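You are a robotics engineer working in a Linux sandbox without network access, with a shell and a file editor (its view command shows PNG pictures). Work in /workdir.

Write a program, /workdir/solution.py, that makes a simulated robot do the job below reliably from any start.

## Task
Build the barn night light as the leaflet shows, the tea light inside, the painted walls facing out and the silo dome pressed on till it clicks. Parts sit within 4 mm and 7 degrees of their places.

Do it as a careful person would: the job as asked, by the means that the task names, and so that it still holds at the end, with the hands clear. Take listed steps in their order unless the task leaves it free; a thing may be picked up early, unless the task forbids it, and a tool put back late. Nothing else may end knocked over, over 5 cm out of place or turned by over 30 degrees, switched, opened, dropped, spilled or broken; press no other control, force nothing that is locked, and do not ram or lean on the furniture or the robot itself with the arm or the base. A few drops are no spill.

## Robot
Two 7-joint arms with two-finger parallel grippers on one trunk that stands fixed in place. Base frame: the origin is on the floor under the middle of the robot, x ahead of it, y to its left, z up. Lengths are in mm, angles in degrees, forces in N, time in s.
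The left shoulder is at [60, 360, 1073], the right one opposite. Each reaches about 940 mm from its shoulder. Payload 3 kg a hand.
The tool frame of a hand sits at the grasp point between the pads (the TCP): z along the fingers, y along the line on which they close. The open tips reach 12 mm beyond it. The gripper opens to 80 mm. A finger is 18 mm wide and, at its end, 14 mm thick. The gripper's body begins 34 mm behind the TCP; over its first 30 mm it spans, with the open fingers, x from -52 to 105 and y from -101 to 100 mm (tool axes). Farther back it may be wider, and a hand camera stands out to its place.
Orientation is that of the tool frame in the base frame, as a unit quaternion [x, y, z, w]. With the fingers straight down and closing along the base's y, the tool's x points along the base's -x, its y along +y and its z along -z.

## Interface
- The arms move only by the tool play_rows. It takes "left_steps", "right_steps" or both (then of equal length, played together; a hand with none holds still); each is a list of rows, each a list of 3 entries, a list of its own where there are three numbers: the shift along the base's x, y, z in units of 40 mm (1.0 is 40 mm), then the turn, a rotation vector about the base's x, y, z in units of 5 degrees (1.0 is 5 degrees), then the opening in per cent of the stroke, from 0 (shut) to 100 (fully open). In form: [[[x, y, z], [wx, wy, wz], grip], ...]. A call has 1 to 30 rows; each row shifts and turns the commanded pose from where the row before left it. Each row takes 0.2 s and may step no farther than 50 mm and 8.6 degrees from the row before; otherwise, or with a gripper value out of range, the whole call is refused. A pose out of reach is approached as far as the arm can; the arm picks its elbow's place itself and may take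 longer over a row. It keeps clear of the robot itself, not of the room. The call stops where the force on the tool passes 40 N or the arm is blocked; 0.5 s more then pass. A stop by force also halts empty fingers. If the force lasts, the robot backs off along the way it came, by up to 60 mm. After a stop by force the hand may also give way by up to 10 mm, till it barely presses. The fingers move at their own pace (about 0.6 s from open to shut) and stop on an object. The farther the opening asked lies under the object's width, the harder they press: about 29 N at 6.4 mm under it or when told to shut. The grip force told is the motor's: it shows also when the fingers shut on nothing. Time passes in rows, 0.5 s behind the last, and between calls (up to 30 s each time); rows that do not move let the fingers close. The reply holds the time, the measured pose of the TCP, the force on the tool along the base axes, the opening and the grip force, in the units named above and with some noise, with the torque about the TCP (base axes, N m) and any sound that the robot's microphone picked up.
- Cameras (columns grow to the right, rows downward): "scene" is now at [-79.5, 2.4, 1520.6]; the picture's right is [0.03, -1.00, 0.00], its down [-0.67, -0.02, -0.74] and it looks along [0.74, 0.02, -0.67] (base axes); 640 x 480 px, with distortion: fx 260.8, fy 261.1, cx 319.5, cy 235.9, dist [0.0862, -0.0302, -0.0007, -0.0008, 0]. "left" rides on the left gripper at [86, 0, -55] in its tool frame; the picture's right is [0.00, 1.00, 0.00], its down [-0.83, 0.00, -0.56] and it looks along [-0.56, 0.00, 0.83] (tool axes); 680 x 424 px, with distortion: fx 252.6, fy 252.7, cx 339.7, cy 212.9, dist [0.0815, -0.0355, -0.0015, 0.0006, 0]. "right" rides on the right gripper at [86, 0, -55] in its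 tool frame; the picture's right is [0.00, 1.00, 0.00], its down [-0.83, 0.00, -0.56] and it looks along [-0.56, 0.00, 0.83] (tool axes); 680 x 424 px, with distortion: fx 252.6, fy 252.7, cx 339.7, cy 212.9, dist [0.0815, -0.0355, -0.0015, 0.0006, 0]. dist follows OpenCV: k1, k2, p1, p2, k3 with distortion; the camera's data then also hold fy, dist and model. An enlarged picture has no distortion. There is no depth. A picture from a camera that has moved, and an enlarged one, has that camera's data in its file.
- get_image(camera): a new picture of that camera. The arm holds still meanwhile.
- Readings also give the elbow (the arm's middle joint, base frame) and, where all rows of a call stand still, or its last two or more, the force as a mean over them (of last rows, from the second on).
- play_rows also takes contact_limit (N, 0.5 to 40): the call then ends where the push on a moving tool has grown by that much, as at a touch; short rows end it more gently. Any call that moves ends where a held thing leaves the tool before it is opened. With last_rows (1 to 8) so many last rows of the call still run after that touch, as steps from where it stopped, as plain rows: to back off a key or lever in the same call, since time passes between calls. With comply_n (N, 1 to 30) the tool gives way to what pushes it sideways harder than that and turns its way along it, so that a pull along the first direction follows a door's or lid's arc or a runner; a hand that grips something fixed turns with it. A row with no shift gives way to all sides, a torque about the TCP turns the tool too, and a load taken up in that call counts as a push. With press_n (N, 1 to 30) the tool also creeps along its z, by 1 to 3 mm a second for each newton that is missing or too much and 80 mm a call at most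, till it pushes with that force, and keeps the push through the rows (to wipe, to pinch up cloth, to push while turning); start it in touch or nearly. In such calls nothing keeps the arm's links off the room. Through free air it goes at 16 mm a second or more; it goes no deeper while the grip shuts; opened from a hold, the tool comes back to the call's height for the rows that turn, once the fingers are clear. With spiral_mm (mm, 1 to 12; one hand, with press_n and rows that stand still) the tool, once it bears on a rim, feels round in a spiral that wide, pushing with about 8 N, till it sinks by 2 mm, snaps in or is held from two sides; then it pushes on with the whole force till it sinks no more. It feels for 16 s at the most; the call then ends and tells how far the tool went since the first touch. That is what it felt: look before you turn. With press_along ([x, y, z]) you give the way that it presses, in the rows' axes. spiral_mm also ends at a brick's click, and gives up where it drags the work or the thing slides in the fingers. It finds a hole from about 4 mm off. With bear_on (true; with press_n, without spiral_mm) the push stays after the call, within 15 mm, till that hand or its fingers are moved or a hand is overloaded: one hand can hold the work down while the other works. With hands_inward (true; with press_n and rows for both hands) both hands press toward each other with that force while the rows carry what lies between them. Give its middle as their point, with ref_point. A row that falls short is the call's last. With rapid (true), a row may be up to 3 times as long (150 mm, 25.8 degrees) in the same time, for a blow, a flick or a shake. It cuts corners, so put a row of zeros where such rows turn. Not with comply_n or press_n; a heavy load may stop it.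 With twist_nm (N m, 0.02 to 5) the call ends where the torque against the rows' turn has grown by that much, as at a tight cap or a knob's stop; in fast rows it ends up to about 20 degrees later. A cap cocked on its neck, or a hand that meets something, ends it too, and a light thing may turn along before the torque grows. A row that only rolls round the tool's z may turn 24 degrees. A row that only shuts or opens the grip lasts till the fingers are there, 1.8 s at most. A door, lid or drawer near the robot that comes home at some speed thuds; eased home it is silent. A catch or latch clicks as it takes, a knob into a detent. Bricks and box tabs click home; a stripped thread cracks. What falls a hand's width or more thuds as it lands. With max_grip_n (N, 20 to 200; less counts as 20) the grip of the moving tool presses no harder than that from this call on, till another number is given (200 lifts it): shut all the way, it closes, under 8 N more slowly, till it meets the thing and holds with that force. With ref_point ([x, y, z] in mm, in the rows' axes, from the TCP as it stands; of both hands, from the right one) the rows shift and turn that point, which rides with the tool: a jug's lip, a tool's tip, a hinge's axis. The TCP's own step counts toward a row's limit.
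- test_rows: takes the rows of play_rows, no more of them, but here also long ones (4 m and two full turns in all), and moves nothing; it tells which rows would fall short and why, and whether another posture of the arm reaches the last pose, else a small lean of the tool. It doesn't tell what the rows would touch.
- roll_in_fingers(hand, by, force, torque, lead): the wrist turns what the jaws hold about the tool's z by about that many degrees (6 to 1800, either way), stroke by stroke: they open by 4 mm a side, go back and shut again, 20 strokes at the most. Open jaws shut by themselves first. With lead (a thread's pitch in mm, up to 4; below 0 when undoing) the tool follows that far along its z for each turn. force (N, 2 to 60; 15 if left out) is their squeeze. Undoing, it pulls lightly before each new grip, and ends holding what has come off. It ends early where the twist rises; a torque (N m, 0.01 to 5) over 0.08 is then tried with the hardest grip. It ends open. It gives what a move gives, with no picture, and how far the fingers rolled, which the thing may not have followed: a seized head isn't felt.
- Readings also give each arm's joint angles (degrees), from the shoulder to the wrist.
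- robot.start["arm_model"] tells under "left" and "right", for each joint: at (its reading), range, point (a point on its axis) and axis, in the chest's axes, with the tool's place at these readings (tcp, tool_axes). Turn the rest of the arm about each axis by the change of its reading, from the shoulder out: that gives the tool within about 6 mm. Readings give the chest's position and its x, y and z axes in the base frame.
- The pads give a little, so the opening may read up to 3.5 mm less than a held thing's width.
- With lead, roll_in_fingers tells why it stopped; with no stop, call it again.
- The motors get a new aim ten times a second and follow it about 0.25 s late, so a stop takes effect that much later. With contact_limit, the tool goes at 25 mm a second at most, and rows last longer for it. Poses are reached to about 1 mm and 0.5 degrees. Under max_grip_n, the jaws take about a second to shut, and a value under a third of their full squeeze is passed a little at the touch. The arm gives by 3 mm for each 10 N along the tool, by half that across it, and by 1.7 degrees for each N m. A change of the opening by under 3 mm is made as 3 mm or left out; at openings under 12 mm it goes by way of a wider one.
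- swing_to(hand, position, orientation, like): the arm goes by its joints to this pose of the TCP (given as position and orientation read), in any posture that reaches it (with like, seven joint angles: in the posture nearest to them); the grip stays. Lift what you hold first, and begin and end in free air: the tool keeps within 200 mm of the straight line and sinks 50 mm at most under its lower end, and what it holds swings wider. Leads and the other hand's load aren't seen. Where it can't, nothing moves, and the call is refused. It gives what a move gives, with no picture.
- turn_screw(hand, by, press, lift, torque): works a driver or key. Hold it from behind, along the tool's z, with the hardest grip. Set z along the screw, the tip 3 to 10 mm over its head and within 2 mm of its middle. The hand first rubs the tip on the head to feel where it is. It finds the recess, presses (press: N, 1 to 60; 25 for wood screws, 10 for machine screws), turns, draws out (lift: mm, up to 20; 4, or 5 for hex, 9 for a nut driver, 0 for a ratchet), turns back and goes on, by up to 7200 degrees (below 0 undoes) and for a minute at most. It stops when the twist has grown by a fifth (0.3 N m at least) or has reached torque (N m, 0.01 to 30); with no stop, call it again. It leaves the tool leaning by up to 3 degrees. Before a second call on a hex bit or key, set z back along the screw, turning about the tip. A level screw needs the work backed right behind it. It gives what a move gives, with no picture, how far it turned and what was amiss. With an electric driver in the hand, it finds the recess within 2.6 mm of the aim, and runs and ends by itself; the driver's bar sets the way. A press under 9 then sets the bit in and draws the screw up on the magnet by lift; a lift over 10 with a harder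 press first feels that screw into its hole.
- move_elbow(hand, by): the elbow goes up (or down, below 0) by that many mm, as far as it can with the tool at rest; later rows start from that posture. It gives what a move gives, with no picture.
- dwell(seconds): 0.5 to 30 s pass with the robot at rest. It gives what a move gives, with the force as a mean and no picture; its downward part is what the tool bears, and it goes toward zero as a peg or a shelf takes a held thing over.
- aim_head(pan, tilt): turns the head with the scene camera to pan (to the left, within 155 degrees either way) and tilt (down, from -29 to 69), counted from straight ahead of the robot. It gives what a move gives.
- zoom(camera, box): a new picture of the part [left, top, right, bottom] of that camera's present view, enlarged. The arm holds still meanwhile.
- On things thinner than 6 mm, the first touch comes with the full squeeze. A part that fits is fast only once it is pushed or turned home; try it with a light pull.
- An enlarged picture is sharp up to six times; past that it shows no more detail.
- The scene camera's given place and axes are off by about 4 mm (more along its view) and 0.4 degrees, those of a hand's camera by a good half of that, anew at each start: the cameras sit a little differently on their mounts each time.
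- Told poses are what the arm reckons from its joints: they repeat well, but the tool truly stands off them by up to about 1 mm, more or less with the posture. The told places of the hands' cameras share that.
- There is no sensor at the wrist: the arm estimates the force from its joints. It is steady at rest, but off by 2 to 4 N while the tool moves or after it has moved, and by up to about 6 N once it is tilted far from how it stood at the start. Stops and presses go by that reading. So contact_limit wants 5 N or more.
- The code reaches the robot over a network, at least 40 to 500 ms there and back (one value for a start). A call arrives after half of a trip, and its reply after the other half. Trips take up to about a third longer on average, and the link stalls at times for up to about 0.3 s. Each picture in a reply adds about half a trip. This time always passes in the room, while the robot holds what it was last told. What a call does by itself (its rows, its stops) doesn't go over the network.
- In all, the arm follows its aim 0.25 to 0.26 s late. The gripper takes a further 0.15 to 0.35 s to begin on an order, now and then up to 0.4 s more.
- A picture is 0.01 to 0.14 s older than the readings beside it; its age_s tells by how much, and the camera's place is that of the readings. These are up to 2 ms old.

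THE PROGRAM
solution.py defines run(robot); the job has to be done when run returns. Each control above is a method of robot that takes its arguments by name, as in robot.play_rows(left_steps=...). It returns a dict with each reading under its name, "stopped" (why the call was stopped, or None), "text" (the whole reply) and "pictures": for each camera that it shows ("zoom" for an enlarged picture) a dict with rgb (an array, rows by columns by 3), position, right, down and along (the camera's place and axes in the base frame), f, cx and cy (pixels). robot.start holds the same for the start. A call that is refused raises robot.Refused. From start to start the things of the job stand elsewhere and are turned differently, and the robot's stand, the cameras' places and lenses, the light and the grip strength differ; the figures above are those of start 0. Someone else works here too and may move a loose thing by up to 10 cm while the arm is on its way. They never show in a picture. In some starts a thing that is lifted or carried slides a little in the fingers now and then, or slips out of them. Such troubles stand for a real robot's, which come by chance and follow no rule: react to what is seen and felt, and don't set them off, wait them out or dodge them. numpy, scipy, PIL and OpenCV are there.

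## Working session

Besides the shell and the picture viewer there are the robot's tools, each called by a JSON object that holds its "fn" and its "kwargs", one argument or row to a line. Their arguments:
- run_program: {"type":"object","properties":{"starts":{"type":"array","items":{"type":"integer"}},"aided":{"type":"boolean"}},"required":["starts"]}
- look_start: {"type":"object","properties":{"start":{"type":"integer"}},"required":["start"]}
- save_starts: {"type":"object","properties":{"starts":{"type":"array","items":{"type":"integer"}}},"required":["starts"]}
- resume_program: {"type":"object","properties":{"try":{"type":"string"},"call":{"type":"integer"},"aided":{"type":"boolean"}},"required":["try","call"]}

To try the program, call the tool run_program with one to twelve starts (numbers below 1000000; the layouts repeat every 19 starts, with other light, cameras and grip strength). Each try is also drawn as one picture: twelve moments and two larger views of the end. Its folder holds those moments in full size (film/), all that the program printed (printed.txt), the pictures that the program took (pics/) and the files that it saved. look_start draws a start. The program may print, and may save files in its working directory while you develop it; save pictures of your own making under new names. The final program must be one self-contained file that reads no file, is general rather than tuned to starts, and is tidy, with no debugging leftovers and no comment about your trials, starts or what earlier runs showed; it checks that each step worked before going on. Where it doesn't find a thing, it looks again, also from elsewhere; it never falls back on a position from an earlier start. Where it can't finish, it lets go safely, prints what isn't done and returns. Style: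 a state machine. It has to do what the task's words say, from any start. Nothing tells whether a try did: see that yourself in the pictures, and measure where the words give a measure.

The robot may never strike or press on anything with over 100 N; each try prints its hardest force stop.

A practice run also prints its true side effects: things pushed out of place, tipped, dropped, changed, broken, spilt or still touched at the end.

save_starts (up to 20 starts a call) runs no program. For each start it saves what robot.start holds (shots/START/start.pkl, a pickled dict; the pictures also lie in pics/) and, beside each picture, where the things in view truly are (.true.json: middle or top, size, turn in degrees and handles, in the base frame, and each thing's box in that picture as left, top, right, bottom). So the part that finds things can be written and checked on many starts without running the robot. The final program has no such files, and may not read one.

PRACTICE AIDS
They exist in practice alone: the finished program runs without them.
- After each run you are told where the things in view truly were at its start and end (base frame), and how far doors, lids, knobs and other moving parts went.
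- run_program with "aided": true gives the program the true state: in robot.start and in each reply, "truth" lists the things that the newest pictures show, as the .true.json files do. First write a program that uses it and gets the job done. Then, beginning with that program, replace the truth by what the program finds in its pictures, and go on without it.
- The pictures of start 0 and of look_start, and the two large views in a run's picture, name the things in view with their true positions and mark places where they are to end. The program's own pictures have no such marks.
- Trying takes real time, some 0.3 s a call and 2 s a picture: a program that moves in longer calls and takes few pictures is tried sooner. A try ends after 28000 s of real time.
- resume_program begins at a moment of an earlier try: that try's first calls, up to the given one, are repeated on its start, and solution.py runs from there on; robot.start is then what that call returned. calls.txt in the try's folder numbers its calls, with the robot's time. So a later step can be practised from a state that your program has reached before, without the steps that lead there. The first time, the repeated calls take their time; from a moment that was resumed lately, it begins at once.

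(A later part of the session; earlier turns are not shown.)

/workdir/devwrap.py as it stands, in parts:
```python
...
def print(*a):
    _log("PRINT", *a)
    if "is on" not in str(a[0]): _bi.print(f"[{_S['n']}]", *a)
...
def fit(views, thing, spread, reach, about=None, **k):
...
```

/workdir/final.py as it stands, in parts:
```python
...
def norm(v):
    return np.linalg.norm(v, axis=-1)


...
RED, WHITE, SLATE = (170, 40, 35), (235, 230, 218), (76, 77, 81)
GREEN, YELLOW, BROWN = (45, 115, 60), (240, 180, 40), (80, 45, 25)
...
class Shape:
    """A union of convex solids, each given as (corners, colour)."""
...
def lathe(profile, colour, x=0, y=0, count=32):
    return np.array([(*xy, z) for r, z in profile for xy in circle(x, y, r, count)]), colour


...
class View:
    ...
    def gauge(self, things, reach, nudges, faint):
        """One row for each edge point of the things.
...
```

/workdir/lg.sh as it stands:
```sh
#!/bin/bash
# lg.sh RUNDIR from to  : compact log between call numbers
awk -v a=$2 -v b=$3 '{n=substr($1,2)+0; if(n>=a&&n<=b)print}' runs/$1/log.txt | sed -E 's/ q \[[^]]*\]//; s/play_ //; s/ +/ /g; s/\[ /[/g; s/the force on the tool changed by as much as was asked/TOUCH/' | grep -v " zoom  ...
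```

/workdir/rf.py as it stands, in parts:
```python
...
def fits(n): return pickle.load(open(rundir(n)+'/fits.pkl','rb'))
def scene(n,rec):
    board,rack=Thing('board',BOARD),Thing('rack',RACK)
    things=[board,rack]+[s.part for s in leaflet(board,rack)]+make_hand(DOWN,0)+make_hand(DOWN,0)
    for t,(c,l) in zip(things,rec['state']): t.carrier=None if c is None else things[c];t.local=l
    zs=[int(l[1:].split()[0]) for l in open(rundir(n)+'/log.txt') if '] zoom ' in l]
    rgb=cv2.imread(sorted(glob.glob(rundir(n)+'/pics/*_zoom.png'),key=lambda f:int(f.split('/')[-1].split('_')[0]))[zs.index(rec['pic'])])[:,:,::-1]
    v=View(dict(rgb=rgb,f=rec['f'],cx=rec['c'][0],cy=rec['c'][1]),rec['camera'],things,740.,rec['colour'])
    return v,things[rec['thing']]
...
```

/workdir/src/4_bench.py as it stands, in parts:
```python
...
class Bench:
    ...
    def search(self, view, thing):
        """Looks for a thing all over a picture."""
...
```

```bash
cd /workdir && ./lg.sh 023_start8 112 122 190 | grep -v "fit#.*\(pine\|fence\|sunf\|heart\|wall\|board\|rack\|back\)"; echo; ./lg.sh 023_start2 84 94 190 | grep -v "fit#.*\(pine\|fence\|sunf\|heart\|wall\|board\|rack\|back\)"; echo; ./lg.sh 023_start2 804 930 250 | grep -E "best|route" | sed -E 's/\[\(\[.*\] off/off/'
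```

```text
[112 256] l 15 [55.2 -10.7 0. ] -> [856.8, 370.3, 989.6] F [0.5, 0.9, -0.5] o 79.6 
[113 256] best#115 front gable True 0.87/1094 @ [785.7 339.2 791.12] tilt 52 true-err [0.7 0.2 1.12] 0.1 tilt 53 off 
[113 256] cpu 10.9
[113 256] == choose front gable
[113 256] == pick front gable
[113 256] plan left [-0. 5.64 93.91 -35.18 35.18 84.92] 0 0
[113 256] route l w66 @[0 3 91] z[-0. -0.7 -0.7] c10.0 > r w8 @[-35 0 13] z[1. 0. 0.] c1.7 > l w8 @[0 0 80] z[0. 0. -1.] c0.0
[114 270] move_ l 0 -> [857.0, 369.9, 989.9] F [0.4, 0.4, -0.6] o 79.6 left hand out of reach, approached as far as the arm can: row 1
[115 276] l 23 [-106.6 -26. -79.5] -> [749.9, 344.4, 910.6] F [-1.5, 0.6, 0.3] o 74.6 
[116 277] l 5 [0.1 -0.1 -24.7] -> [750.3, 344.4, 886.2] F [-0.8, 0.6, 0.3] o 74.6 
[117 277] fit#116 front gable 0.91/303/0.88 [-0.27 0.2 0. 0. -0. -0.07] @ [820.55 335.84 764.03] -94.9 true-err [0.43 0.4 1.12] 0.1 tilt 53
[118 280] l 7 [-0.3 -0.6 -38. ] -> [750.4, 344.0, 848.1] F [-0.7, 1.5, 0.1] o 74.6 
[119 280] fit#117 front gable 0.77/215/0.32 [-1.04 -0.76 0. 0. 0. -0.1 ] @ [819.5 335.01 764.03] -95.0 true-err [-0.61 -0.36 1.12] -0.0 tilt 53
[120 283] l 8 [-0.2 -0.5 -18.2] 9.0 -> [749.8, 343.2, 829.7] F [-0.3, 0.8, 0.6] o 74.6 
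[121 285] l 4 [0. -0.1 -3.9] 9.0 -> [750.3, 343.2, 826.4] F [-0.3, 1.2, 1.1] o 74.6 
[122 287] l 2 [0 0 0] -> [752.3, 342.4, 830.4] F [3.2, -0.2, 7.6] o 0.0 
[122 287] PRINT Trouble: the fingers missed the front gable
[122 287] == recover front gable

[85 166] move_ l 0 -> [754.8, 304.5, 990.5] F [-0.7, -0.5, -0.5] o 79.8 left hand out of reach, approached as far as the arm can: row 1
[86 169] l 15 [67.7 -12.9 -0.3] -> [822.6, 292.0, 989.8] F [0.9, 0.5, 0.8] o 79.8 
[87 169] best#85 front gable True 0.92/1729 @ [805.55 270.86 807.86] tilt 16 true-err [-0.45 0.86 0.86] -0.1 tilt 16 off 
[87 169] cpu 14.5
[87 169] == choose front gable
[87 169] == pick front gable
[87 169] plan left [-0. -0.91 92.38 11.77 -11.77 89.44] 0 0
[87 169] route l w68 @[0 0 89] z[0. 0.3 -1. ] c3.6 > r w8 @[-35 0 13] z[1. 0. 0.] c1.7 > l w8 @[0 0 80] z[0. 0. -1.] c0.0
[88 190] l 23 [-4.5 -12.1 -76.2] -> [817.6, 279.9, 913.7] F [0.7, 0.5, -0.5] o 75.9 
[89 190] fit#86 front gable 0.94/747/0.93 [0.04 0.16 0. 0. -0. 0.06] @ [793.79 268.09 765.05] -96.0 true-err [-0.41 1.02 0.86] 0.0 tilt 16
[90 192] l 6 [-0.2 -3. -32.6] -> [818.3, 277.0, 881.5] F [0.8, -0.4, 0.3] o 75.9 
[91 192] fit#87 front gable 0.89/681/0.86 [-0.34 -0.12 0. -0. -0. 0.1 ] @ [793.46 267.96 765.05] -95.9 true-err [-0.74 0.9 0.86] 0.1 tilt 16
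[92 195] l 10 [-0.3 -2.2 -23.2] 9.0 -> [817.5, 274.6, 858.2] F [-0.4, -1.4, 0.7] o 75.9 
[93 196] l 4 [0. -0.3 -4. ] 9.0 -> [817.3, 274.9, 853.2] F [0.7, 0.4, 1.4] o 75.9 
[94 198] l 2 [0 0 0] -> [817.4, 274.2, 853.3] F [0.3, 1.2, -0.4] o 0.0 
[94 198] PRINT Trouble: the fingers missed the front gable
[94 198] == recover front gable

[816 2056] best#735 dome True 0.94/354 @ [640.72 -464.25 754.35] tilt 167 [] off 
[824 2080] best#744 dome True 0.96/319 @ [640.35 -464.26 753.88] tilt 167 [] off 
[824 2080] route r w49 @[0 0 5] z[-0.2 -0.1 1. ] c0.5 > l w49 @[0 0 12] z[-0. 0. -1.] c0.0
[833 2110] route r w49 @[0 0 5] z[-0.2 -0.1 1. ] c0.5 > l w49 @[0 0 12] z[-0. 0. -1.] c0.0
[841 2132] best#747 dome True 0.81/212 @ [699.86 7.56 1084.99] tilt 92 [] off [1.28 1.33 1.33 8.96 -5.8 -3.35]
[845 2146] route r w49 @[-1 -1 4] z[-0.1 0. 1. ] c0.5 > l w49 @[0 0 12] z[-0. 0. -1.] c0.0
[852 2162] best#748 dome True 0.75/207 @ [698.89 7.85 1083.38] tilt 108 [] off [2.95 0.69 2.53 6.64 -23.12 8.99]
[856 2176] route r w49 @[-3 -1 3] z[0.3 0.1 1. ] c0.5 > l w49 @[0 0 12] z[-0. -0. -1.] c0.0
[863 2194] best#749 dome True 0.89/220 @ [699.98 5.47 1080.85] tilt 116 [] off [-4.88 -1.8 0.09 -14.36 32.19 2.19]
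[867 2207] route r w49 @[0 0 3] z[-0.3 -0.1 1. ] c0.5 > l w49 @[0 0 12] z[0. 0. -1.] c0.0
[874 2226] best#750 dome True 0.79/214 @ [700.43 6.92 1084.4 ] tilt 93 [] off [1.77 1.88 0.64 5.52 -10.18 1.63]
[878 2240] route r w49 @[-1 -1 3] z[-0.1 -0. 1. ] c0.5 > l w49 @[0 0 12] z[-0. 0. -1.] c0.0
[885 2255] best#751 dome True 0.75/201 @ [698.97 6.93 1081.92] tilt 116 [] off [2.8 0.23 2.27 11.74 -26.1 3.4 ]
[889 2269] route r w49 @[-3 -1 3] z[0.4 0.2 0.9] c0.5 > l w49 @[0 0 12] z[-0. -0. -1.] c0.0
[896 2288] best#752 dome True 0.78/222 @ [700.33 5.93 1080.68] tilt 117 [] off [-5.02 -2.36 0.88 -14.09 36.07 2.37]
[900 2301] route r w49 @[0 1 3] z[-0.3 -0.1 1. ] c0.5 > l w49 @[0 0 12] z[0. 0. -1.] c0.0
[907 2320] best#753 dome True 0.76/211 @ [700.76 5.6 1085.91] tilt 83 [] off [1.22 1.55 -0.68 1.51 -0.88 1.55]
```

```bash
cd /workdir && cat > offs.py <<'EOF'
import sys,glob,re,numpy as np
n=0
for d in sorted(glob.glob('/workdir/keep/%03d_*'%int(sys.argv[1]))):
    z=0
    for l in open(d+'/log.txt'):
        if ' route ' in l: r=re.sub(r' +',' ',l.split('route ')[1].split(' > ')[0]);z=0
        if '] zoom' in l: z+=1
        if 'best#' in l and ' off [' in l and 'dome' not in l:
            o=np.array(l.split(' off [')[1].strip(']\n').split(),float);n+=1
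            m=re.search(r'best#\d+ (.*?) (True|False) (\S+)',l)
            if np.linalg.norm(o[:3])>2.5 or np.linalg.norm(o[3:])>3 or float(m[3][:4])<.68: print(d.split('start')[1],l.split()[0],m[1],r,m[2][0],m[3],z,np.round(o,1),re.sub(r' +',' ',l.split('true-err')[-1].split('tilt')[0])[:30])
print(n)
EOF
python offs.py 23; grep -h -A1 "== pick .*gable" keep/023*/log.txt -A2 | grep route | cut -c1-70
```

```text
12 [681 left pine l w40 @[ 0 3 16] z[-0. -0.9 -0.5] c2.6 T 0.76/303 2 [ 1.8 -1.7 -1.6  1.   0.3  0.7]  [-0.63 -2.55 -0.15] -0.4 
12 [697 left pine r w8 @[ 0 0 -1] z[-0.7 0. 0.7] c1.8 T 0.89/512 3 [-0.9  0.9  2.2 -0.3  0.3 -1.7]  [ 1.18 -0.2 0.52] -3.5 
12 [777 left fence r w56 @[0 0 3] z[-0. -1. 0.3] c3.1 T 0.92/766 3 [-0.1 -0.3  2.7  0.3 -0.6 -0.8]  [0.57 0.9 1.03] -0.0 
12 [862 right fence r w8 @[ 0 0 -1] z[-0.3 0. 1. ] c1.8 T 0.89/889 3 [ 0.3  1.   2.6  0.5  0.2 -0.3]  [ 0.12 1.02 -0.5 ] -0.2 
13 [294 left wall l w8 @[31 0 46] z[-1. 0. -0.] c0.4 T 0.87/960 3 [ 2.2 -0.4 -3.4 -0.2 -4.1 -0.1]  [ 0.53 -1.17 0.02] 0.1 
3 [289 right wall r w8 @[-30 0 10] z[ 0.7 -0. 0.7] c1.7 T 0.93/491 2 [ 0.8  0.6  2.4 -0.1  0.8 -0. ]  [0.22 1.06 0.2 ] -0.6 
3 [828 left fence r w8 @[ 0 0 -1] z[0. 0. 1.] c1.8 T 0.90/745 3 [0.3 0.5 3.3 0.1 0.2 0.1]  [ 0.09 1.65 -0.03] -3.3 
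5 [357 right wall r w8 @[31 0 46] z[-1. 0. -0.] c1.7 T 0.91/938 3 [-2.2 -0.3  1.7  0.1  0.2 -0.1]  [0. 1.77 0.86] 0.1 
5 [684 left sunflower r w30 @[ 0 0 42] z[-0. -0.7 0.7] c3.1 T 0.77/338 3 [-0.9 -1.   3.1  0.2  0.2 -0.4]  [-0.26 1.47 -0.04] 0.3 
5 [823 right pine r w24 @[ 0 5 53] z[-0. -1. -0.3] c1.8 T 0.89/644 3 [ 1.3 -2.8 -2.2 -0.5 -0.2 -0.2]  [-0.08 1.17 0.59] 0.7 
5 [973 left fence r w56 @[ 0 0 23] z[0. 0.9 0.5] c2.3 T 0.71/750 3 [ 0.   1.6  3.7  1.2 -0.9 -0.4]  [0.11 1.19 0.92] 0.8 
6 [204 back gable l w60 @[ 0 -4 -11] z[0. 1. 0.3] c2.3 T 0.95/1736 3 [-1.2  1.3 -0.2 -8.1 -0.2 -0.2]  [-0.35 -0.93 0.58] 0.6 
6 [724 left sunflower r w8 @[ 0 0 -1] z[ 0.7 -0. 0.7] c2.0 T 0.88/238 2 [ 1.8  0.8  7.5 -0.2  5.8 -0.2]  [-0.97 2.48 0.98] -0.7 
53
[193 487]   route l w8 @[-35   0  56] z[ 0.7 -0.  -0.7] c0.4 > r w8 @[
[87 169]   route l w68 @[ 0  0 89] z[ 0.   0.3 -1. ] c3.6 > r w8 @[-35
[139 302]   route l w8 @[39  0 13] z[-1.  0. -0.] c0.4 > r w8 @[ 0  0 
[203 533]   route l w8 @[39  0 13] z[-1.  0. -0.] c0.4 > r w8 @[ 0  0 
[218 576]   route l w8 @[35  0 13] z[-1.   0.   0.3] c0.4 > r w8 @[ 0 
[187 400]   route l w60 @[  0  -4 -11] z[0.  1.  0.3] c2.3 > r w8 @[ 0
[113 256]   route l w66 @[ 0  3 91] z[-0.  -0.7 -0.7] c10.0 > r w8 @[-
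```

```bash
cd /workdir && for s in 3:475:ring 5:411:roof 7:57:light 1:567:dome 5:207:gable 6:471:ring 12:251:cupola 6:643:sunfl; do IFS=: read a n w <<< "$s"; echo "-- $s"; ./lg.sh 023_start$a $((n-5)) $((n+14)) 150 | grep -E "(fit|best)#[0-9]+ ([a-z]+ )*$w|TOUCH" | grep -v "white ring\|front gable" | head -4; done; ./lg.sh 023_start7 74 100 170 | grep -E "tea light|TOUCH"
```

```text
-- 3:475:ring
[471 1073] best#347 red ring True 0.98/335 @ [631.93 -314.09 755.48] tilt 0 [([605.0, -207.0, 755.0], 0)] off 
[475 1086] fit#348 red ring 0.04/156/0.02 [-1.04 1.36 0. 0. 0. 0. ] @ [630.88 -312.73 740.03] 8.0 
[486 1106] best#361 red ring True 0.99/338 @ [594.75 -359.54 755.61] tilt 1 [([605.0, -207.0, 755.0], 0)] off 
-- 5:411:roof
[407 1147] best#372 roof True 0.87/2017 @ [861.64 -153.31 778.09] tilt 0 true-err [-0.36 -0.31 1.09] -0.2 tilt 0 off 
[411 1162] fit#373 roof 0.54/649/0.51 [0.21 0.65 0. -0. 0. -0.01] @ [861.85 -152.65 740. ] -96.2 true-err [-0.15 0.35 0. ] -0.2 tilt 0
[422 1188] best#390 roof True 0.84/1982 @ [861.49 -153.33 777.75] tilt 0 true-err [-0.51 -0.33 0.75] -0.2 tilt 0 off 
-- 7:57:light
[53 120] best#74 tea light True 0.99/413 @ [656.35 -87.52 757.64] tilt 0 true-err [1.35 -0.52 0.64] -48.1 tilt 0 off 
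[57 135] fit#75 tea light 0.06/141/0.04 [1.22 -1.2 -0. -0. -0. -0. ] @ [657.57 -88.72 740. ] 99.9 
[71 164] best#97 tea light True 0.95/387 @ [651.61 -171.81 757.77] tilt 0 true-err [1.61 -0.81 0.77] -23.0 tilt 0 off 
-- 1:567:dome
[565 1436] fit#618 dome 0.73/84/0.63 [-1.1 0.12 -0. 0. 0. -0. ] @ [713.61 -386.88 742.55] -3.8 
[567 1438] fit#619 dome 0.53/90/0.44 [-0.55 0.36 0. 0. 0. -0. ] @ [713.06 -386.52 742.55] -3.8 
[578 1459] best#633 dome True 1.00/240 @ [715.85 -387.81 754.54] tilt 5 [] off 
-- 5:207:gable
[203 533] best#208 back gable True 0.72/1741 @ [789.42 286.43 804.61] tilt 96 true-err [-0.58 0.43 1.61] 5.2 tilt 99 off 
[205 549] fit#209 back gable 0.89/218/0.50 [-0.08 1.92 -0. 0. -0. -0.61] @ [793.15 244.23 808.97] 111.5 true-err [-0.66 2.35 1.61] 4.5 tilt 99
[207 552] fit#210 back gable 0.85/255/0.41 [0.41 -2.32 -0. 0. 0. 0.16] @ [793.68 241.92 808.97] 111.7 true-err [-0.25 0.03 1.61] 4.7 tilt 99
[218 576] best#230 back gable True 0.82/1605 @ [789.2 286.76 803.76] tilt 99 true-err [-0.8 0.76 0.76] -0.7 tilt 99 off 
-- 6:471:ring
[468 1083] fit#382 red ring 0.88/138/0.83 [0.01 -0.01 0. 0. 0. 0. ] @ [639.9 -273.97 740.03] -90.0 
[471 1089] fit#385 red ring 0.00/119/0.00 [0. 0. 0. 0. 0. 0.] @ [639.9 -273.97 740.03] 15.0 
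[476 1096] fit#388 red ring 0.00/140/0.00 [0. 0. 0. 0. 0. 0.] @ [639.9 -273.97 740.03] 15.0 
[476 1096] fit#391 red ring 0.89/141/0.83 [-0.4 -1.83 0. 0. 0. 0. ] @ [655.18 -192.53 740.03] -90.0 
-- 12:251:cupola
[248 590] fit#184 cupola 0.86/122/0.74 [0.06 0.02 0. 0. 0. -0.22] @ [663.97 -324.82 740.03] -90.3 true-err [-1.03 -0.82 0.03] -0.3 tilt 0
[251 597] fit#189 cupola 0.00/143/0.00 [0. 0. 0. 0. 0. -0.] @ [663.97 -324.82 740.03] -90.3 
[251 597] fit#190 cupola 0.00/189/0.00 [0. -0. 0. 0. 0. -0.] @ [663.97 -324.82 740.03] -0.3 
[256 607] fit#193 cupola 0.00/122/0.00 [0. 0. 0. 0. 0. -0.] @ [663.97 -324.82 740.03] -90.3 
-- 6:643:sunfl
[643 1437] l 12 [-0.1 0. -29.1] 9.0 -> [688.1, 410.7, 828.2] F [-1.0, 0.0, 1.0] o 20.1 stopped in row 7 (left hand): TOUCH; the commanded pose now lie
[654 1456] fit#513 right sunflower 0.73/295/0.70 [-0. -0. 0. 0.26 -0. -0. ] @ [686.73 345.91 758. ] -91.3 true-err [-0.26 -0.09 0.25] -0.3 tilt 0
[654 1456] best#518 left sunflower True 0.79/376 @ [678.31 410.98 786.2 ] tilt 19 true-err [-0.69 -0.02 1.2 ] -0.6 tilt 20 off 
[79 190] best#111 tea light True 0.97/414 @ [651.52 -171.83 757.92] tilt 0 true-err [1.52 -0.83 0.92] -19.9 tilt 0 off 
[79 190] == choose tea light
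[79 190] == pick tea light
[82 206] fit#112 tea light 0.90/132/0.86 [-0.18 0.15 0. 0. 0. -0. ] @ [651.35 -171.68 740. ] 11.1 true-err [1.35 -0.68 0.5 ] 70.1 tilt 0
[84 208] fit#113 tea light 0.99/130/0.97 [-0.02 -0.1 0. 0. 0. -0. ] @ [651.32 -171.78 740. ] 11.1 true-err [1.32 -0.78 0.5 ] 70.1 tilt 0
[88 218] == carry tea light
[91 230] == insert tea light
[92 230] fit#115 tea light 0.65/118/0.60 [0.17 -0.1 -0.2 -0.04 0.11 -0. ] @ [839.89 -22.71 793.89] 170.7 true-err [0.77 -0.67 0.39] 69.7 tilt 0
[92 230] fit#116 tea light 0.60/124/0.53 [0.4 -0.1 1.42 -0.03 0.1 -0. ] @ [839.66 -22.67 793.02] 170.7 true-err [0.55 -0.63 -0.48] 69.7 tilt 0
[92 230] fit#117 tea light 0.61/124/0.54 [0.58 -0.08 3.86 -0.02 0.12 0. ] @ [839.5 -22.67 792.46] 170.7 true-err [0.38 -0.62 -1.04] 69.7 tilt 0
[94 233] fit#119 tea light 0.69/123/0.57 [0.12 0.01 -0.33 -0.03 0.18 0. ] @ [839.75 -22.58 767.46] 170.7 true-err [0.58 -0.54 -0.04] 69.7 tilt 0
[94 233] fit#120 tea light 0.77/124/0.70 [0.42 0.07 1.32 -0.01 0.13 0. ] @ [839.44 -22.59 766.81] 170.7 true-err [0.28 -0.55 -0.69] 69.7 tilt 0
[94 233] fit#121 tea light 0.79/125/0.71 [0.64 0.1 3.84 0.01 0.04 0. ] @ [839.18 -22.59 766.33] 170.7 true-err [0.04 -0.55 -1.17] 69.7 tilt 0
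[95 239] == release tea light
[97 243] == check tea light
[100 248] fit#123 tea light 0.50/116/0.41 [-0.28 0.55 0.67 -1.13 -1.84 -0. ] @ [839.87 -22.07 759.59] -99.4 true-err [0.3 -0.57 -0.92] -19.4 tilt 7
[100 248] PRINT The tea light is on.
[100 248] == choose tea light
```

```bash
cd /workdir && ./lg.sh 023_start7 79 100 200 | grep -v "fit#.*\(tea\|pine\|fence\|sunf\|heart\|wall\|rack\|gable\)" | tail -22; grep -h -B1 "The tea light is on" keep/0{19,21,23}*/log.txt | grep fit | sed -E 's/ +/ /g; s/@.*true-err//' | cut -d' ' -f6- | cut -c1-120
```

```text
[87 216] r 2 [0 0 0] -> [653.2, -171.2, 759.6] F [1.4, -0.9, 0.4] o 34.1 
[88 218] r 6 [0.1 0.2 14.3] -> [653.5, -171.3, 773.5] F [0.7, -1.1, -0.3] o 34.1 
[88 218] == carry tea light
[89 221] r 8 [0.2 -0.1 142.2] -> [653.3, -171.7, 915.6] F [1.1, 0.7, -0.4] o 34.1 
[90 227] r 28 [184.5 149.4 0.1] -> [838.1, -21.9, 915.7] F [0.3, -0.4, 1.2] o 34.1 
[91 230] r 8 [0. 0. -102.2] -> [838.0, -22.2, 813.6] F [1.0, -0.4, -0.1] o 34.1 
[91 230] == insert tea light
[92 230] fit#114 board 0.91/743/0.86 [-0.39 0.01 0.43 0. 0. -0.02] @ [811.98 -53.3 762.43] -99.3 true-err [0.98 -0.3 0.43] -0.3 tilt 0
[93 233] r 10 [-0.3 -0.1 -26.4] 9.0 -> [837.5, -21.7, 787.6] F [1.5, -0.5, 0.3] o 34.1 
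[94 233] fit#118 board 0.93/617/0.89 [-0.01 0.1 0.51 0. 0. -0.02] @ [811.96 -53.2 762.51] -99.4 true-err [0.96 -0.2 0.51] -0.4 tilt 0
[95 239] r 18 [0.7 -0.1 -9.2] 9.0 -> [839.2, -21.5, 782.0] F [0.5, -1.0, 6.5] o 34.1 
[95 239] SAG 2.2
[95 239] == release tea light
[96 240] r 2 [0 0 0] -> [838.9, -21.4, 781.9] F [1.5, -0.3, 0.1] o 46.0 
[97 243] r 8 [-0.2 0.1 59.9] -> [838.6, -21.3, 837.6] F [0.8, -0.1, 1.4] o 46.0 
[97 243] == check tea light
[98 245] r 6 [0. 0. 67.5] -> [838.0, -21.5, 905.7] F [0.5, -0.5, 1.3] o 46.0 
[99 248] r 8 [-58.5 -59.2 2.3] -> [779.3, -81.4, 907.9] F [1.0, -0.5, 0.7] o 46.0 
[100 248] fit#122 board 0.84/597/0.74 [-0.11 0.02 -0.08 0. 0. -0.06] @ [811.85 -53.18 761.92] -99.4 true-err [0.85 -0.18 -0.08] -0.4 tilt 0
[100 248] PRINT The tea light is on.
[100 248] == choose tea light
[100 248] == survey front gable
0.97/115/0.93 [-0.11 0.01 -1.8 -0.09 -0.42 0. ]  [ 0.78 0.44 -0.46] -75.2 tilt 0
0.95/110/0.89 [ 0.24 0.31 -1.86 -0.48 -0.34 0. ]  [0.78 1.33 0.03] 67.9 tilt 0
0.96/114/0.92 [ 0.22 -0.11 -1.6 -0.19 0.35 -0. ]  [ 0.89 -0.11 0.02] 6.5 tilt 0
0.93/114/0.90 [ 0.23 -0.12 -1.1 -0.18 0.54 0. ]  [0.28 0.86 0.48] 28.9 tilt 0
1.00/112/0.98 [ 0.21 -0.1 -1.69 -0.75 0.66 0. ]  [ 0.96 -0.08 0.21] -4.1 tilt 0
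0.90/114/0.86 [ 0.07 0.27 -2.56 -0.74 0.5 -0. ]  [ 0.92 0.11 -0.99] 86.9 tilt 0
0.97/113/0.94 [-0.2 0.11 -1.65 -0.59 0.09 0. ]  [ 0.24 -0.57 -0.1 ] -24.1 tilt 0
0.93/111/0.88 [ 0. -0.04 -1.8 -1.05 0.32 -0. ]  [ 1.23 -0.75 0.2 ] -62.9 tilt 0
0.94/111/0.89 [-0.05 -0.15 -2.01 -0.29 -0.77 -0. ]  [ 1.38 0.65 -0.18] 3.7 tilt 0
0.94/114/0.89 [-0.08 0.02 -1.39 -0.19 0.07 -0. ]  [1.39 0.22 0.66] -70.4 tilt 0
0.94/113/0.87 [-0.04 0.09 -1.34 -0.64 0.29 -0. ]  [ 0.61 -0.34 -0.1 ] -26.1 tilt 0
0.87/114/0.80 [ 0.16 0.14 -1.4 -0.98 0.23 -0. ]  [0.79 0.88 0.28] 51.9 tilt 0
0.93/112/0.87 [ 0. 0.01 -1.92 -1.02 0.11 -0. ]  [0.86 1.07 0.17] -84.6 tilt 0
0.98/108/0.95 [ 0.02 -0.04 -1.76 -0.81 0.28 0. ]  [ 1.14 -0.48 0.07] 27.4 tilt 0
0.96/116/0.90 [ 0.12 0.11 -1.78 -0.38 -0.26 -0. ]  [ 0.35 0.78 -0.35] -75.3 tilt 0
0.94/114/0.91 [ 0.27 -0.01 -1.57 -0.13 0.28 -0. ]  [ 0.05 -0.28 0.23] 9.5 tilt 0
0.95/115/0.91 [-0.11 0.06 -1.81 -0.24 0.06 0. ]  [ 1.58 0.23 -0.16] 28.9 tilt 0
0.97/113/0.93 [-0.04 0.01 -1.83 -0.81 0.46 -0. ]  [ 0.7 -0.41 0.16] -4.1 tilt 0
0.95/113/0.90 [-0.09 0.07 -1.46 -0.61 0.12 0. ]  [0.23 0.57 0.23] -24.1 tilt 0
0.98/115/0.96 [-0.01 0.03 -1.59 -0.38 0.08 0. ]  [ 0.45 0.2 -0.05] -37.6 tilt 0
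0.91/113/0.87 [ 0.19 -0.06 -2. -0.86 0.44 0. ]  [ 1.1 -0.83 -0.1 ] -61.9 tilt 0
0.95/115/0.89 [-0.17 0.14 -1.29 -0.6 0.18 0. ]  [-0.23 0.47 -0.03] 45.1 tilt 0
0.50/116/0.41 [-0.28 0.55 0.67 -1.13 -1.84 -0. ]  [ 0.3 -0.57 -0.92] -19.4 tilt 7
0.95/115/0.89 [-0.37 0.26 -1.45 -0.38 -0.39 0. ]  [ 0.73 -0.42 0.59] -76.4 tilt 0
0.94/114/0.88 [ 0.22 -0.12 -1.07 -0.27 0.37 0. ]  [-0.43 -0.11 -0. ] -38.3 tilt 0
```

```bash
cd /workdir && export OMP_NUM_THREADS=1; python rf.py 23_7 120 123 122 118 full
```

```text
120 tea light 0.77/124 [ 0.42  0.06  1.32 -0.01  0.13  0.  ]
123 tea light 0.50/116 [-0.28  0.55  0.67 -1.13 -1.84 -0.  ]
122 board 0.84/597 [-0.11  0.02 -0.08  0.    0.   -0.06]
118 board 0.93/617 [-0.01  0.1   0.51  0.    0.   -0.02]
```

View /workdir/m.png

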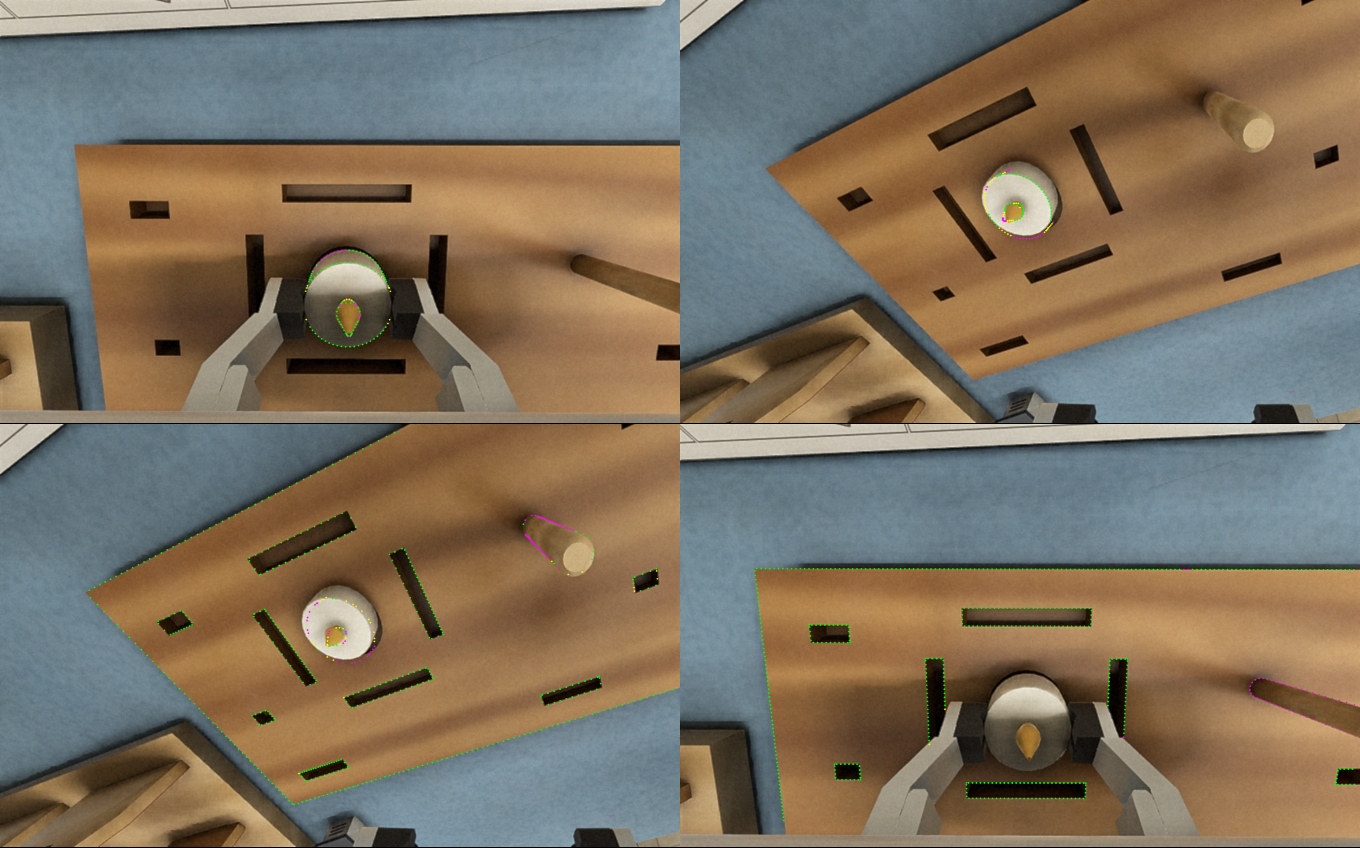

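```bash
cd /workdir && cat > t16.py <<'EOF'
import rf
from rf import *
seen={}
R=[]
for d in sorted(glob.glob('keep/019*')+glob.glob('keep/021*')):
    n=d.split('/')[1].lstrip('0').replace('start','');F=fits(n)
    for r in F:
        for q in r['truth'] or []: seen[q['name']]=q.get('size')
    r=[r for r in F if r['thing']==2 and r.get('reach') in(4,8)][:2]
    R+=[(n,x) for x in r]
print(seen)
V=[scene(n,r) for n,r in R]
def score(rad,h,f1,fr,ft,r0=2.7):
    S=Shape(lathe([(rad,0),(rad,h)],WHITE),lathe([(r0,h),(fr,f1),(.8,ft)],YELLOW,count=16));o=[]
    for v,t in V:
        p=t.pose;t.shape=S;m=fit([v],t,(3,3,0,0,0,0),3)
        rows=v.gauge([t],1.2,[],False);e=np.nan_to_num(abs(rows[:,2]/rows[:,3]),nan=.8).clip(0,.8);o.append(e.mean());t.pose=p
    return np.mean(o)
x=[17.9,17,23,4.5,35,2.7]
print(score(*x))
for it in range(2):
  for i,st in enumerate([.15,.5,1,.25,.6,.4]):
    c=[(score(*x[:i],x[i]+k*st,*x[i+1:]),x[i]+k*st) for k in(-2,-1,0,1,2)];x[i]=min(c)[1]
  print(x,min(c)[0])
EOF
export OMP_NUM_THREADS=1; python t16.py; for p in "front gable" "back gable" "left wall" "right wall" roof cupola heart "lower white ring" "red ring" "upper white ring" dome "left sunflower" "right sunflower" "right pine" "left pine" "left fence" "right fence"; do grep -h -B1 "The $p is on" keep/0{19,21,23}*/log.txt | grep "fit#" | python -c "
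import sys,re,numpy as np
A=np.array([[float(m[1]),float(m[2]),float(m[3])]+[float(x) for x in m[4].split()] for m in (re.search(r' ([\d.]+)/(\d+)/([\d.]+) \[(.*?)\]',l) for l in sys.stdin)])
np.set_printoptions(precision=2,suppress=True)
print('$p',len(A),'share',np.sort(A[:,0])[[0,1,len(A)//2]],'least',np.sort(A[:,2])[[0,1,len(A)//2]],'z',np.sort(A[:,5])[[0,len(A)//2,-2,-1]],'rot',np.linalg.norm(A[:,6:],axis=1).max().round(1))"; done
```

```text
{'barn base board': [320.0, 176.0, 122.0], 'barn gable': [96.0, 8.0, 107.0], 'barn side wall': [79.0, 8.0, 63.0], 'plywood pine': [40.0, 8.0, 84.0], 'plywood sunflower': [31.0, 8.0, 66.0], 'picket fence': [56.0, 8.0, 46.0], 'battery tea light': [36.0, 36.0, 35.0], 'barn roof': [116.0, 108.0, 74.0], 'cupola': [34.0, 34.0, 28.0], 'heart finial': [26.0, 8.0, 39.0], 'silo ring': [46.0, 46.0, 30.0]}
0.1864571635309294
[17.9, 17.0, 23, 4.75, 35.0, 2.7] 0.18363067680296136
[17.9, 17.0, 23, 4.75, 35.0, 2.7] 0.18363067680296136
front gable 22 share [0.79 0.8  0.89] least [0.73 0.75 0.85] z [-0.28  0.01  0.24  0.5 ] rot 0.4
back gable 20 share [0.73 0.75 0.83] least [0.69 0.71 0.8 ] z [-0.42  0.    0.1   0.16] rot 0.4
left wall 19 share [0.65 0.68 0.83] least [0.48 0.5  0.74] z [0.02 1.05 1.91 2.1 ] rot 1.9
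right wall 20 share [0.78 0.84 0.9 ] least [0.46 0.66 0.81] z [-0.12  0.38  1.12  1.98] rot 1.0
roof 19 share [0.81 0.82 0.92] least [0.74 0.79 0.91] z [-0.2   0.83  1.12  1.24] rot 0.9
cupola 19 share [0.85 0.85 0.93] least [0.78 0.79 0.88] z [-0.58 -0.26  0.09  0.15] rot 0.8
heart 15 share [0.85 0.85 0.95] least [0.7  0.72 0.83] z [0.11 0.48 0.63 0.72] rot 0.9
lower white ring 21 share [0.84 0.88 0.94] least [0.78 0.84 0.91] z [-0.14  0.67  1.1   1.14] rot 0.6
red ring 21 share [0.78 0.79 0.9 ] least [0.59 0.62 0.78] z [-0.71 -0.03  0.42  0.51] rot 0.7
upper white ring 21 share [0.89 0.9  0.95] least [0.84 0.85 0.92] z [0.18 0.85 1.19 1.28] rot 2.3
dome 20 share [0.99 0.99 1.  ] least [0.95 0.95 0.97] z [-0.34  0.45  0.72  1.06] rot 2.0
left sunflower 18 share [0.51 0.55 0.7 ] least [0.43 0.44 0.64] z [-0.21  0.12  0.58  0.59] rot 0.7
right sunflower 20 share [0.72 0.73 0.79] least [0.59 0.62 0.72] z [-0.9  -0.19  0.12  0.16] rot 0.9
right pine 19 share [0.9  0.91 0.94] least [0.7  0.74 0.82] z [-1.76 -0.94 -0.35 -0.27] rot 1.3
left pine 19 share [0.93 0.94 0.98] least [0.44 0.78 0.89] z [-1.06  0.26  0.89  1.35] rot 1.0
left fence 20 share [0.69 0.7  0.77] least [0.58 0.61 0.69] z [-0.13  0.47  0.75  0.82] rot 1.1
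right fence 19 share [0.71 0.71 0.8 ] least [0.63 0.64 0.68] z [-0.14  0.16  0.48  0.61] rot 0.7
```

```bash
cd /workdir && for d in keep/023*; do grep "best#" $d/log.txt | grep -v " off \[" | grep True | grep -v "true-err\|ring\|dome" | sed -E 's/\[\(.*//; s/ +/ /g' | sed "s/^/${d#*start} /"; done; grep -h "best#" keep/023*/log.txt | grep -v " off \[" | grep True | grep "true-err" | awk '{for(i=1;i<=NF;i++)if($i=="True")print $(i+1), $(i-1)}' | sort | head -24 | tr '\n' ';'
```

```text
1 [227 562] best#244 back gable True 0.74/86 @ [ 686.08 -125.32 808. ] tilt 82 
1 [274 699] best#324 back gable True 0.29/178 @ [678.6 60.35 757.62] tilt 91 
1 [308 802] best#372 back gable True 0.62/100 @ [ 683.49 -131.07 799.61] tilt 78 
1 [378 1027] best#480 back gable True 0.76/147 @ [570.64 474.58 804.92] tilt 31 
13 [143 278] best#125 back gable True 0.63/148 @ [591.22 253.72 805.34] tilt 45 
2 [403 954] best#324 right wall True 0.64/148 @ [706.47 157.81 750.04] tilt 87 
2 [498 1264] best#452 right wall True 0.50/476 @ [707.21 162.39 746.24] tilt 84 
5 [196 507] best#196 back gable True 0.67/138 @ [748.34 299.59 806.44] tilt 34 
0.60/906 gable;0.64/465 sunflower;0.64/724 wall;0.65/365 sunflower;0.65/371 sunflower;0.66/1001 gable;0.66/459 sunflower;0.66/462 sunflower;0.66/464 sunflower;0.67/1076 wall;0.67/377 sunflower;0.68/1160 wall;0.69/311 cupola;0.69/775 wall;0.70/1159 wall;0.71/1158 wall;0.71/1170 wall;0.71/598 sunflower;0.72/1741 gable;0.72/2360 gable;0.72/417 sunflower;0.73/294 cupola;0.74/366 heart;0.74/382 heart;
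```

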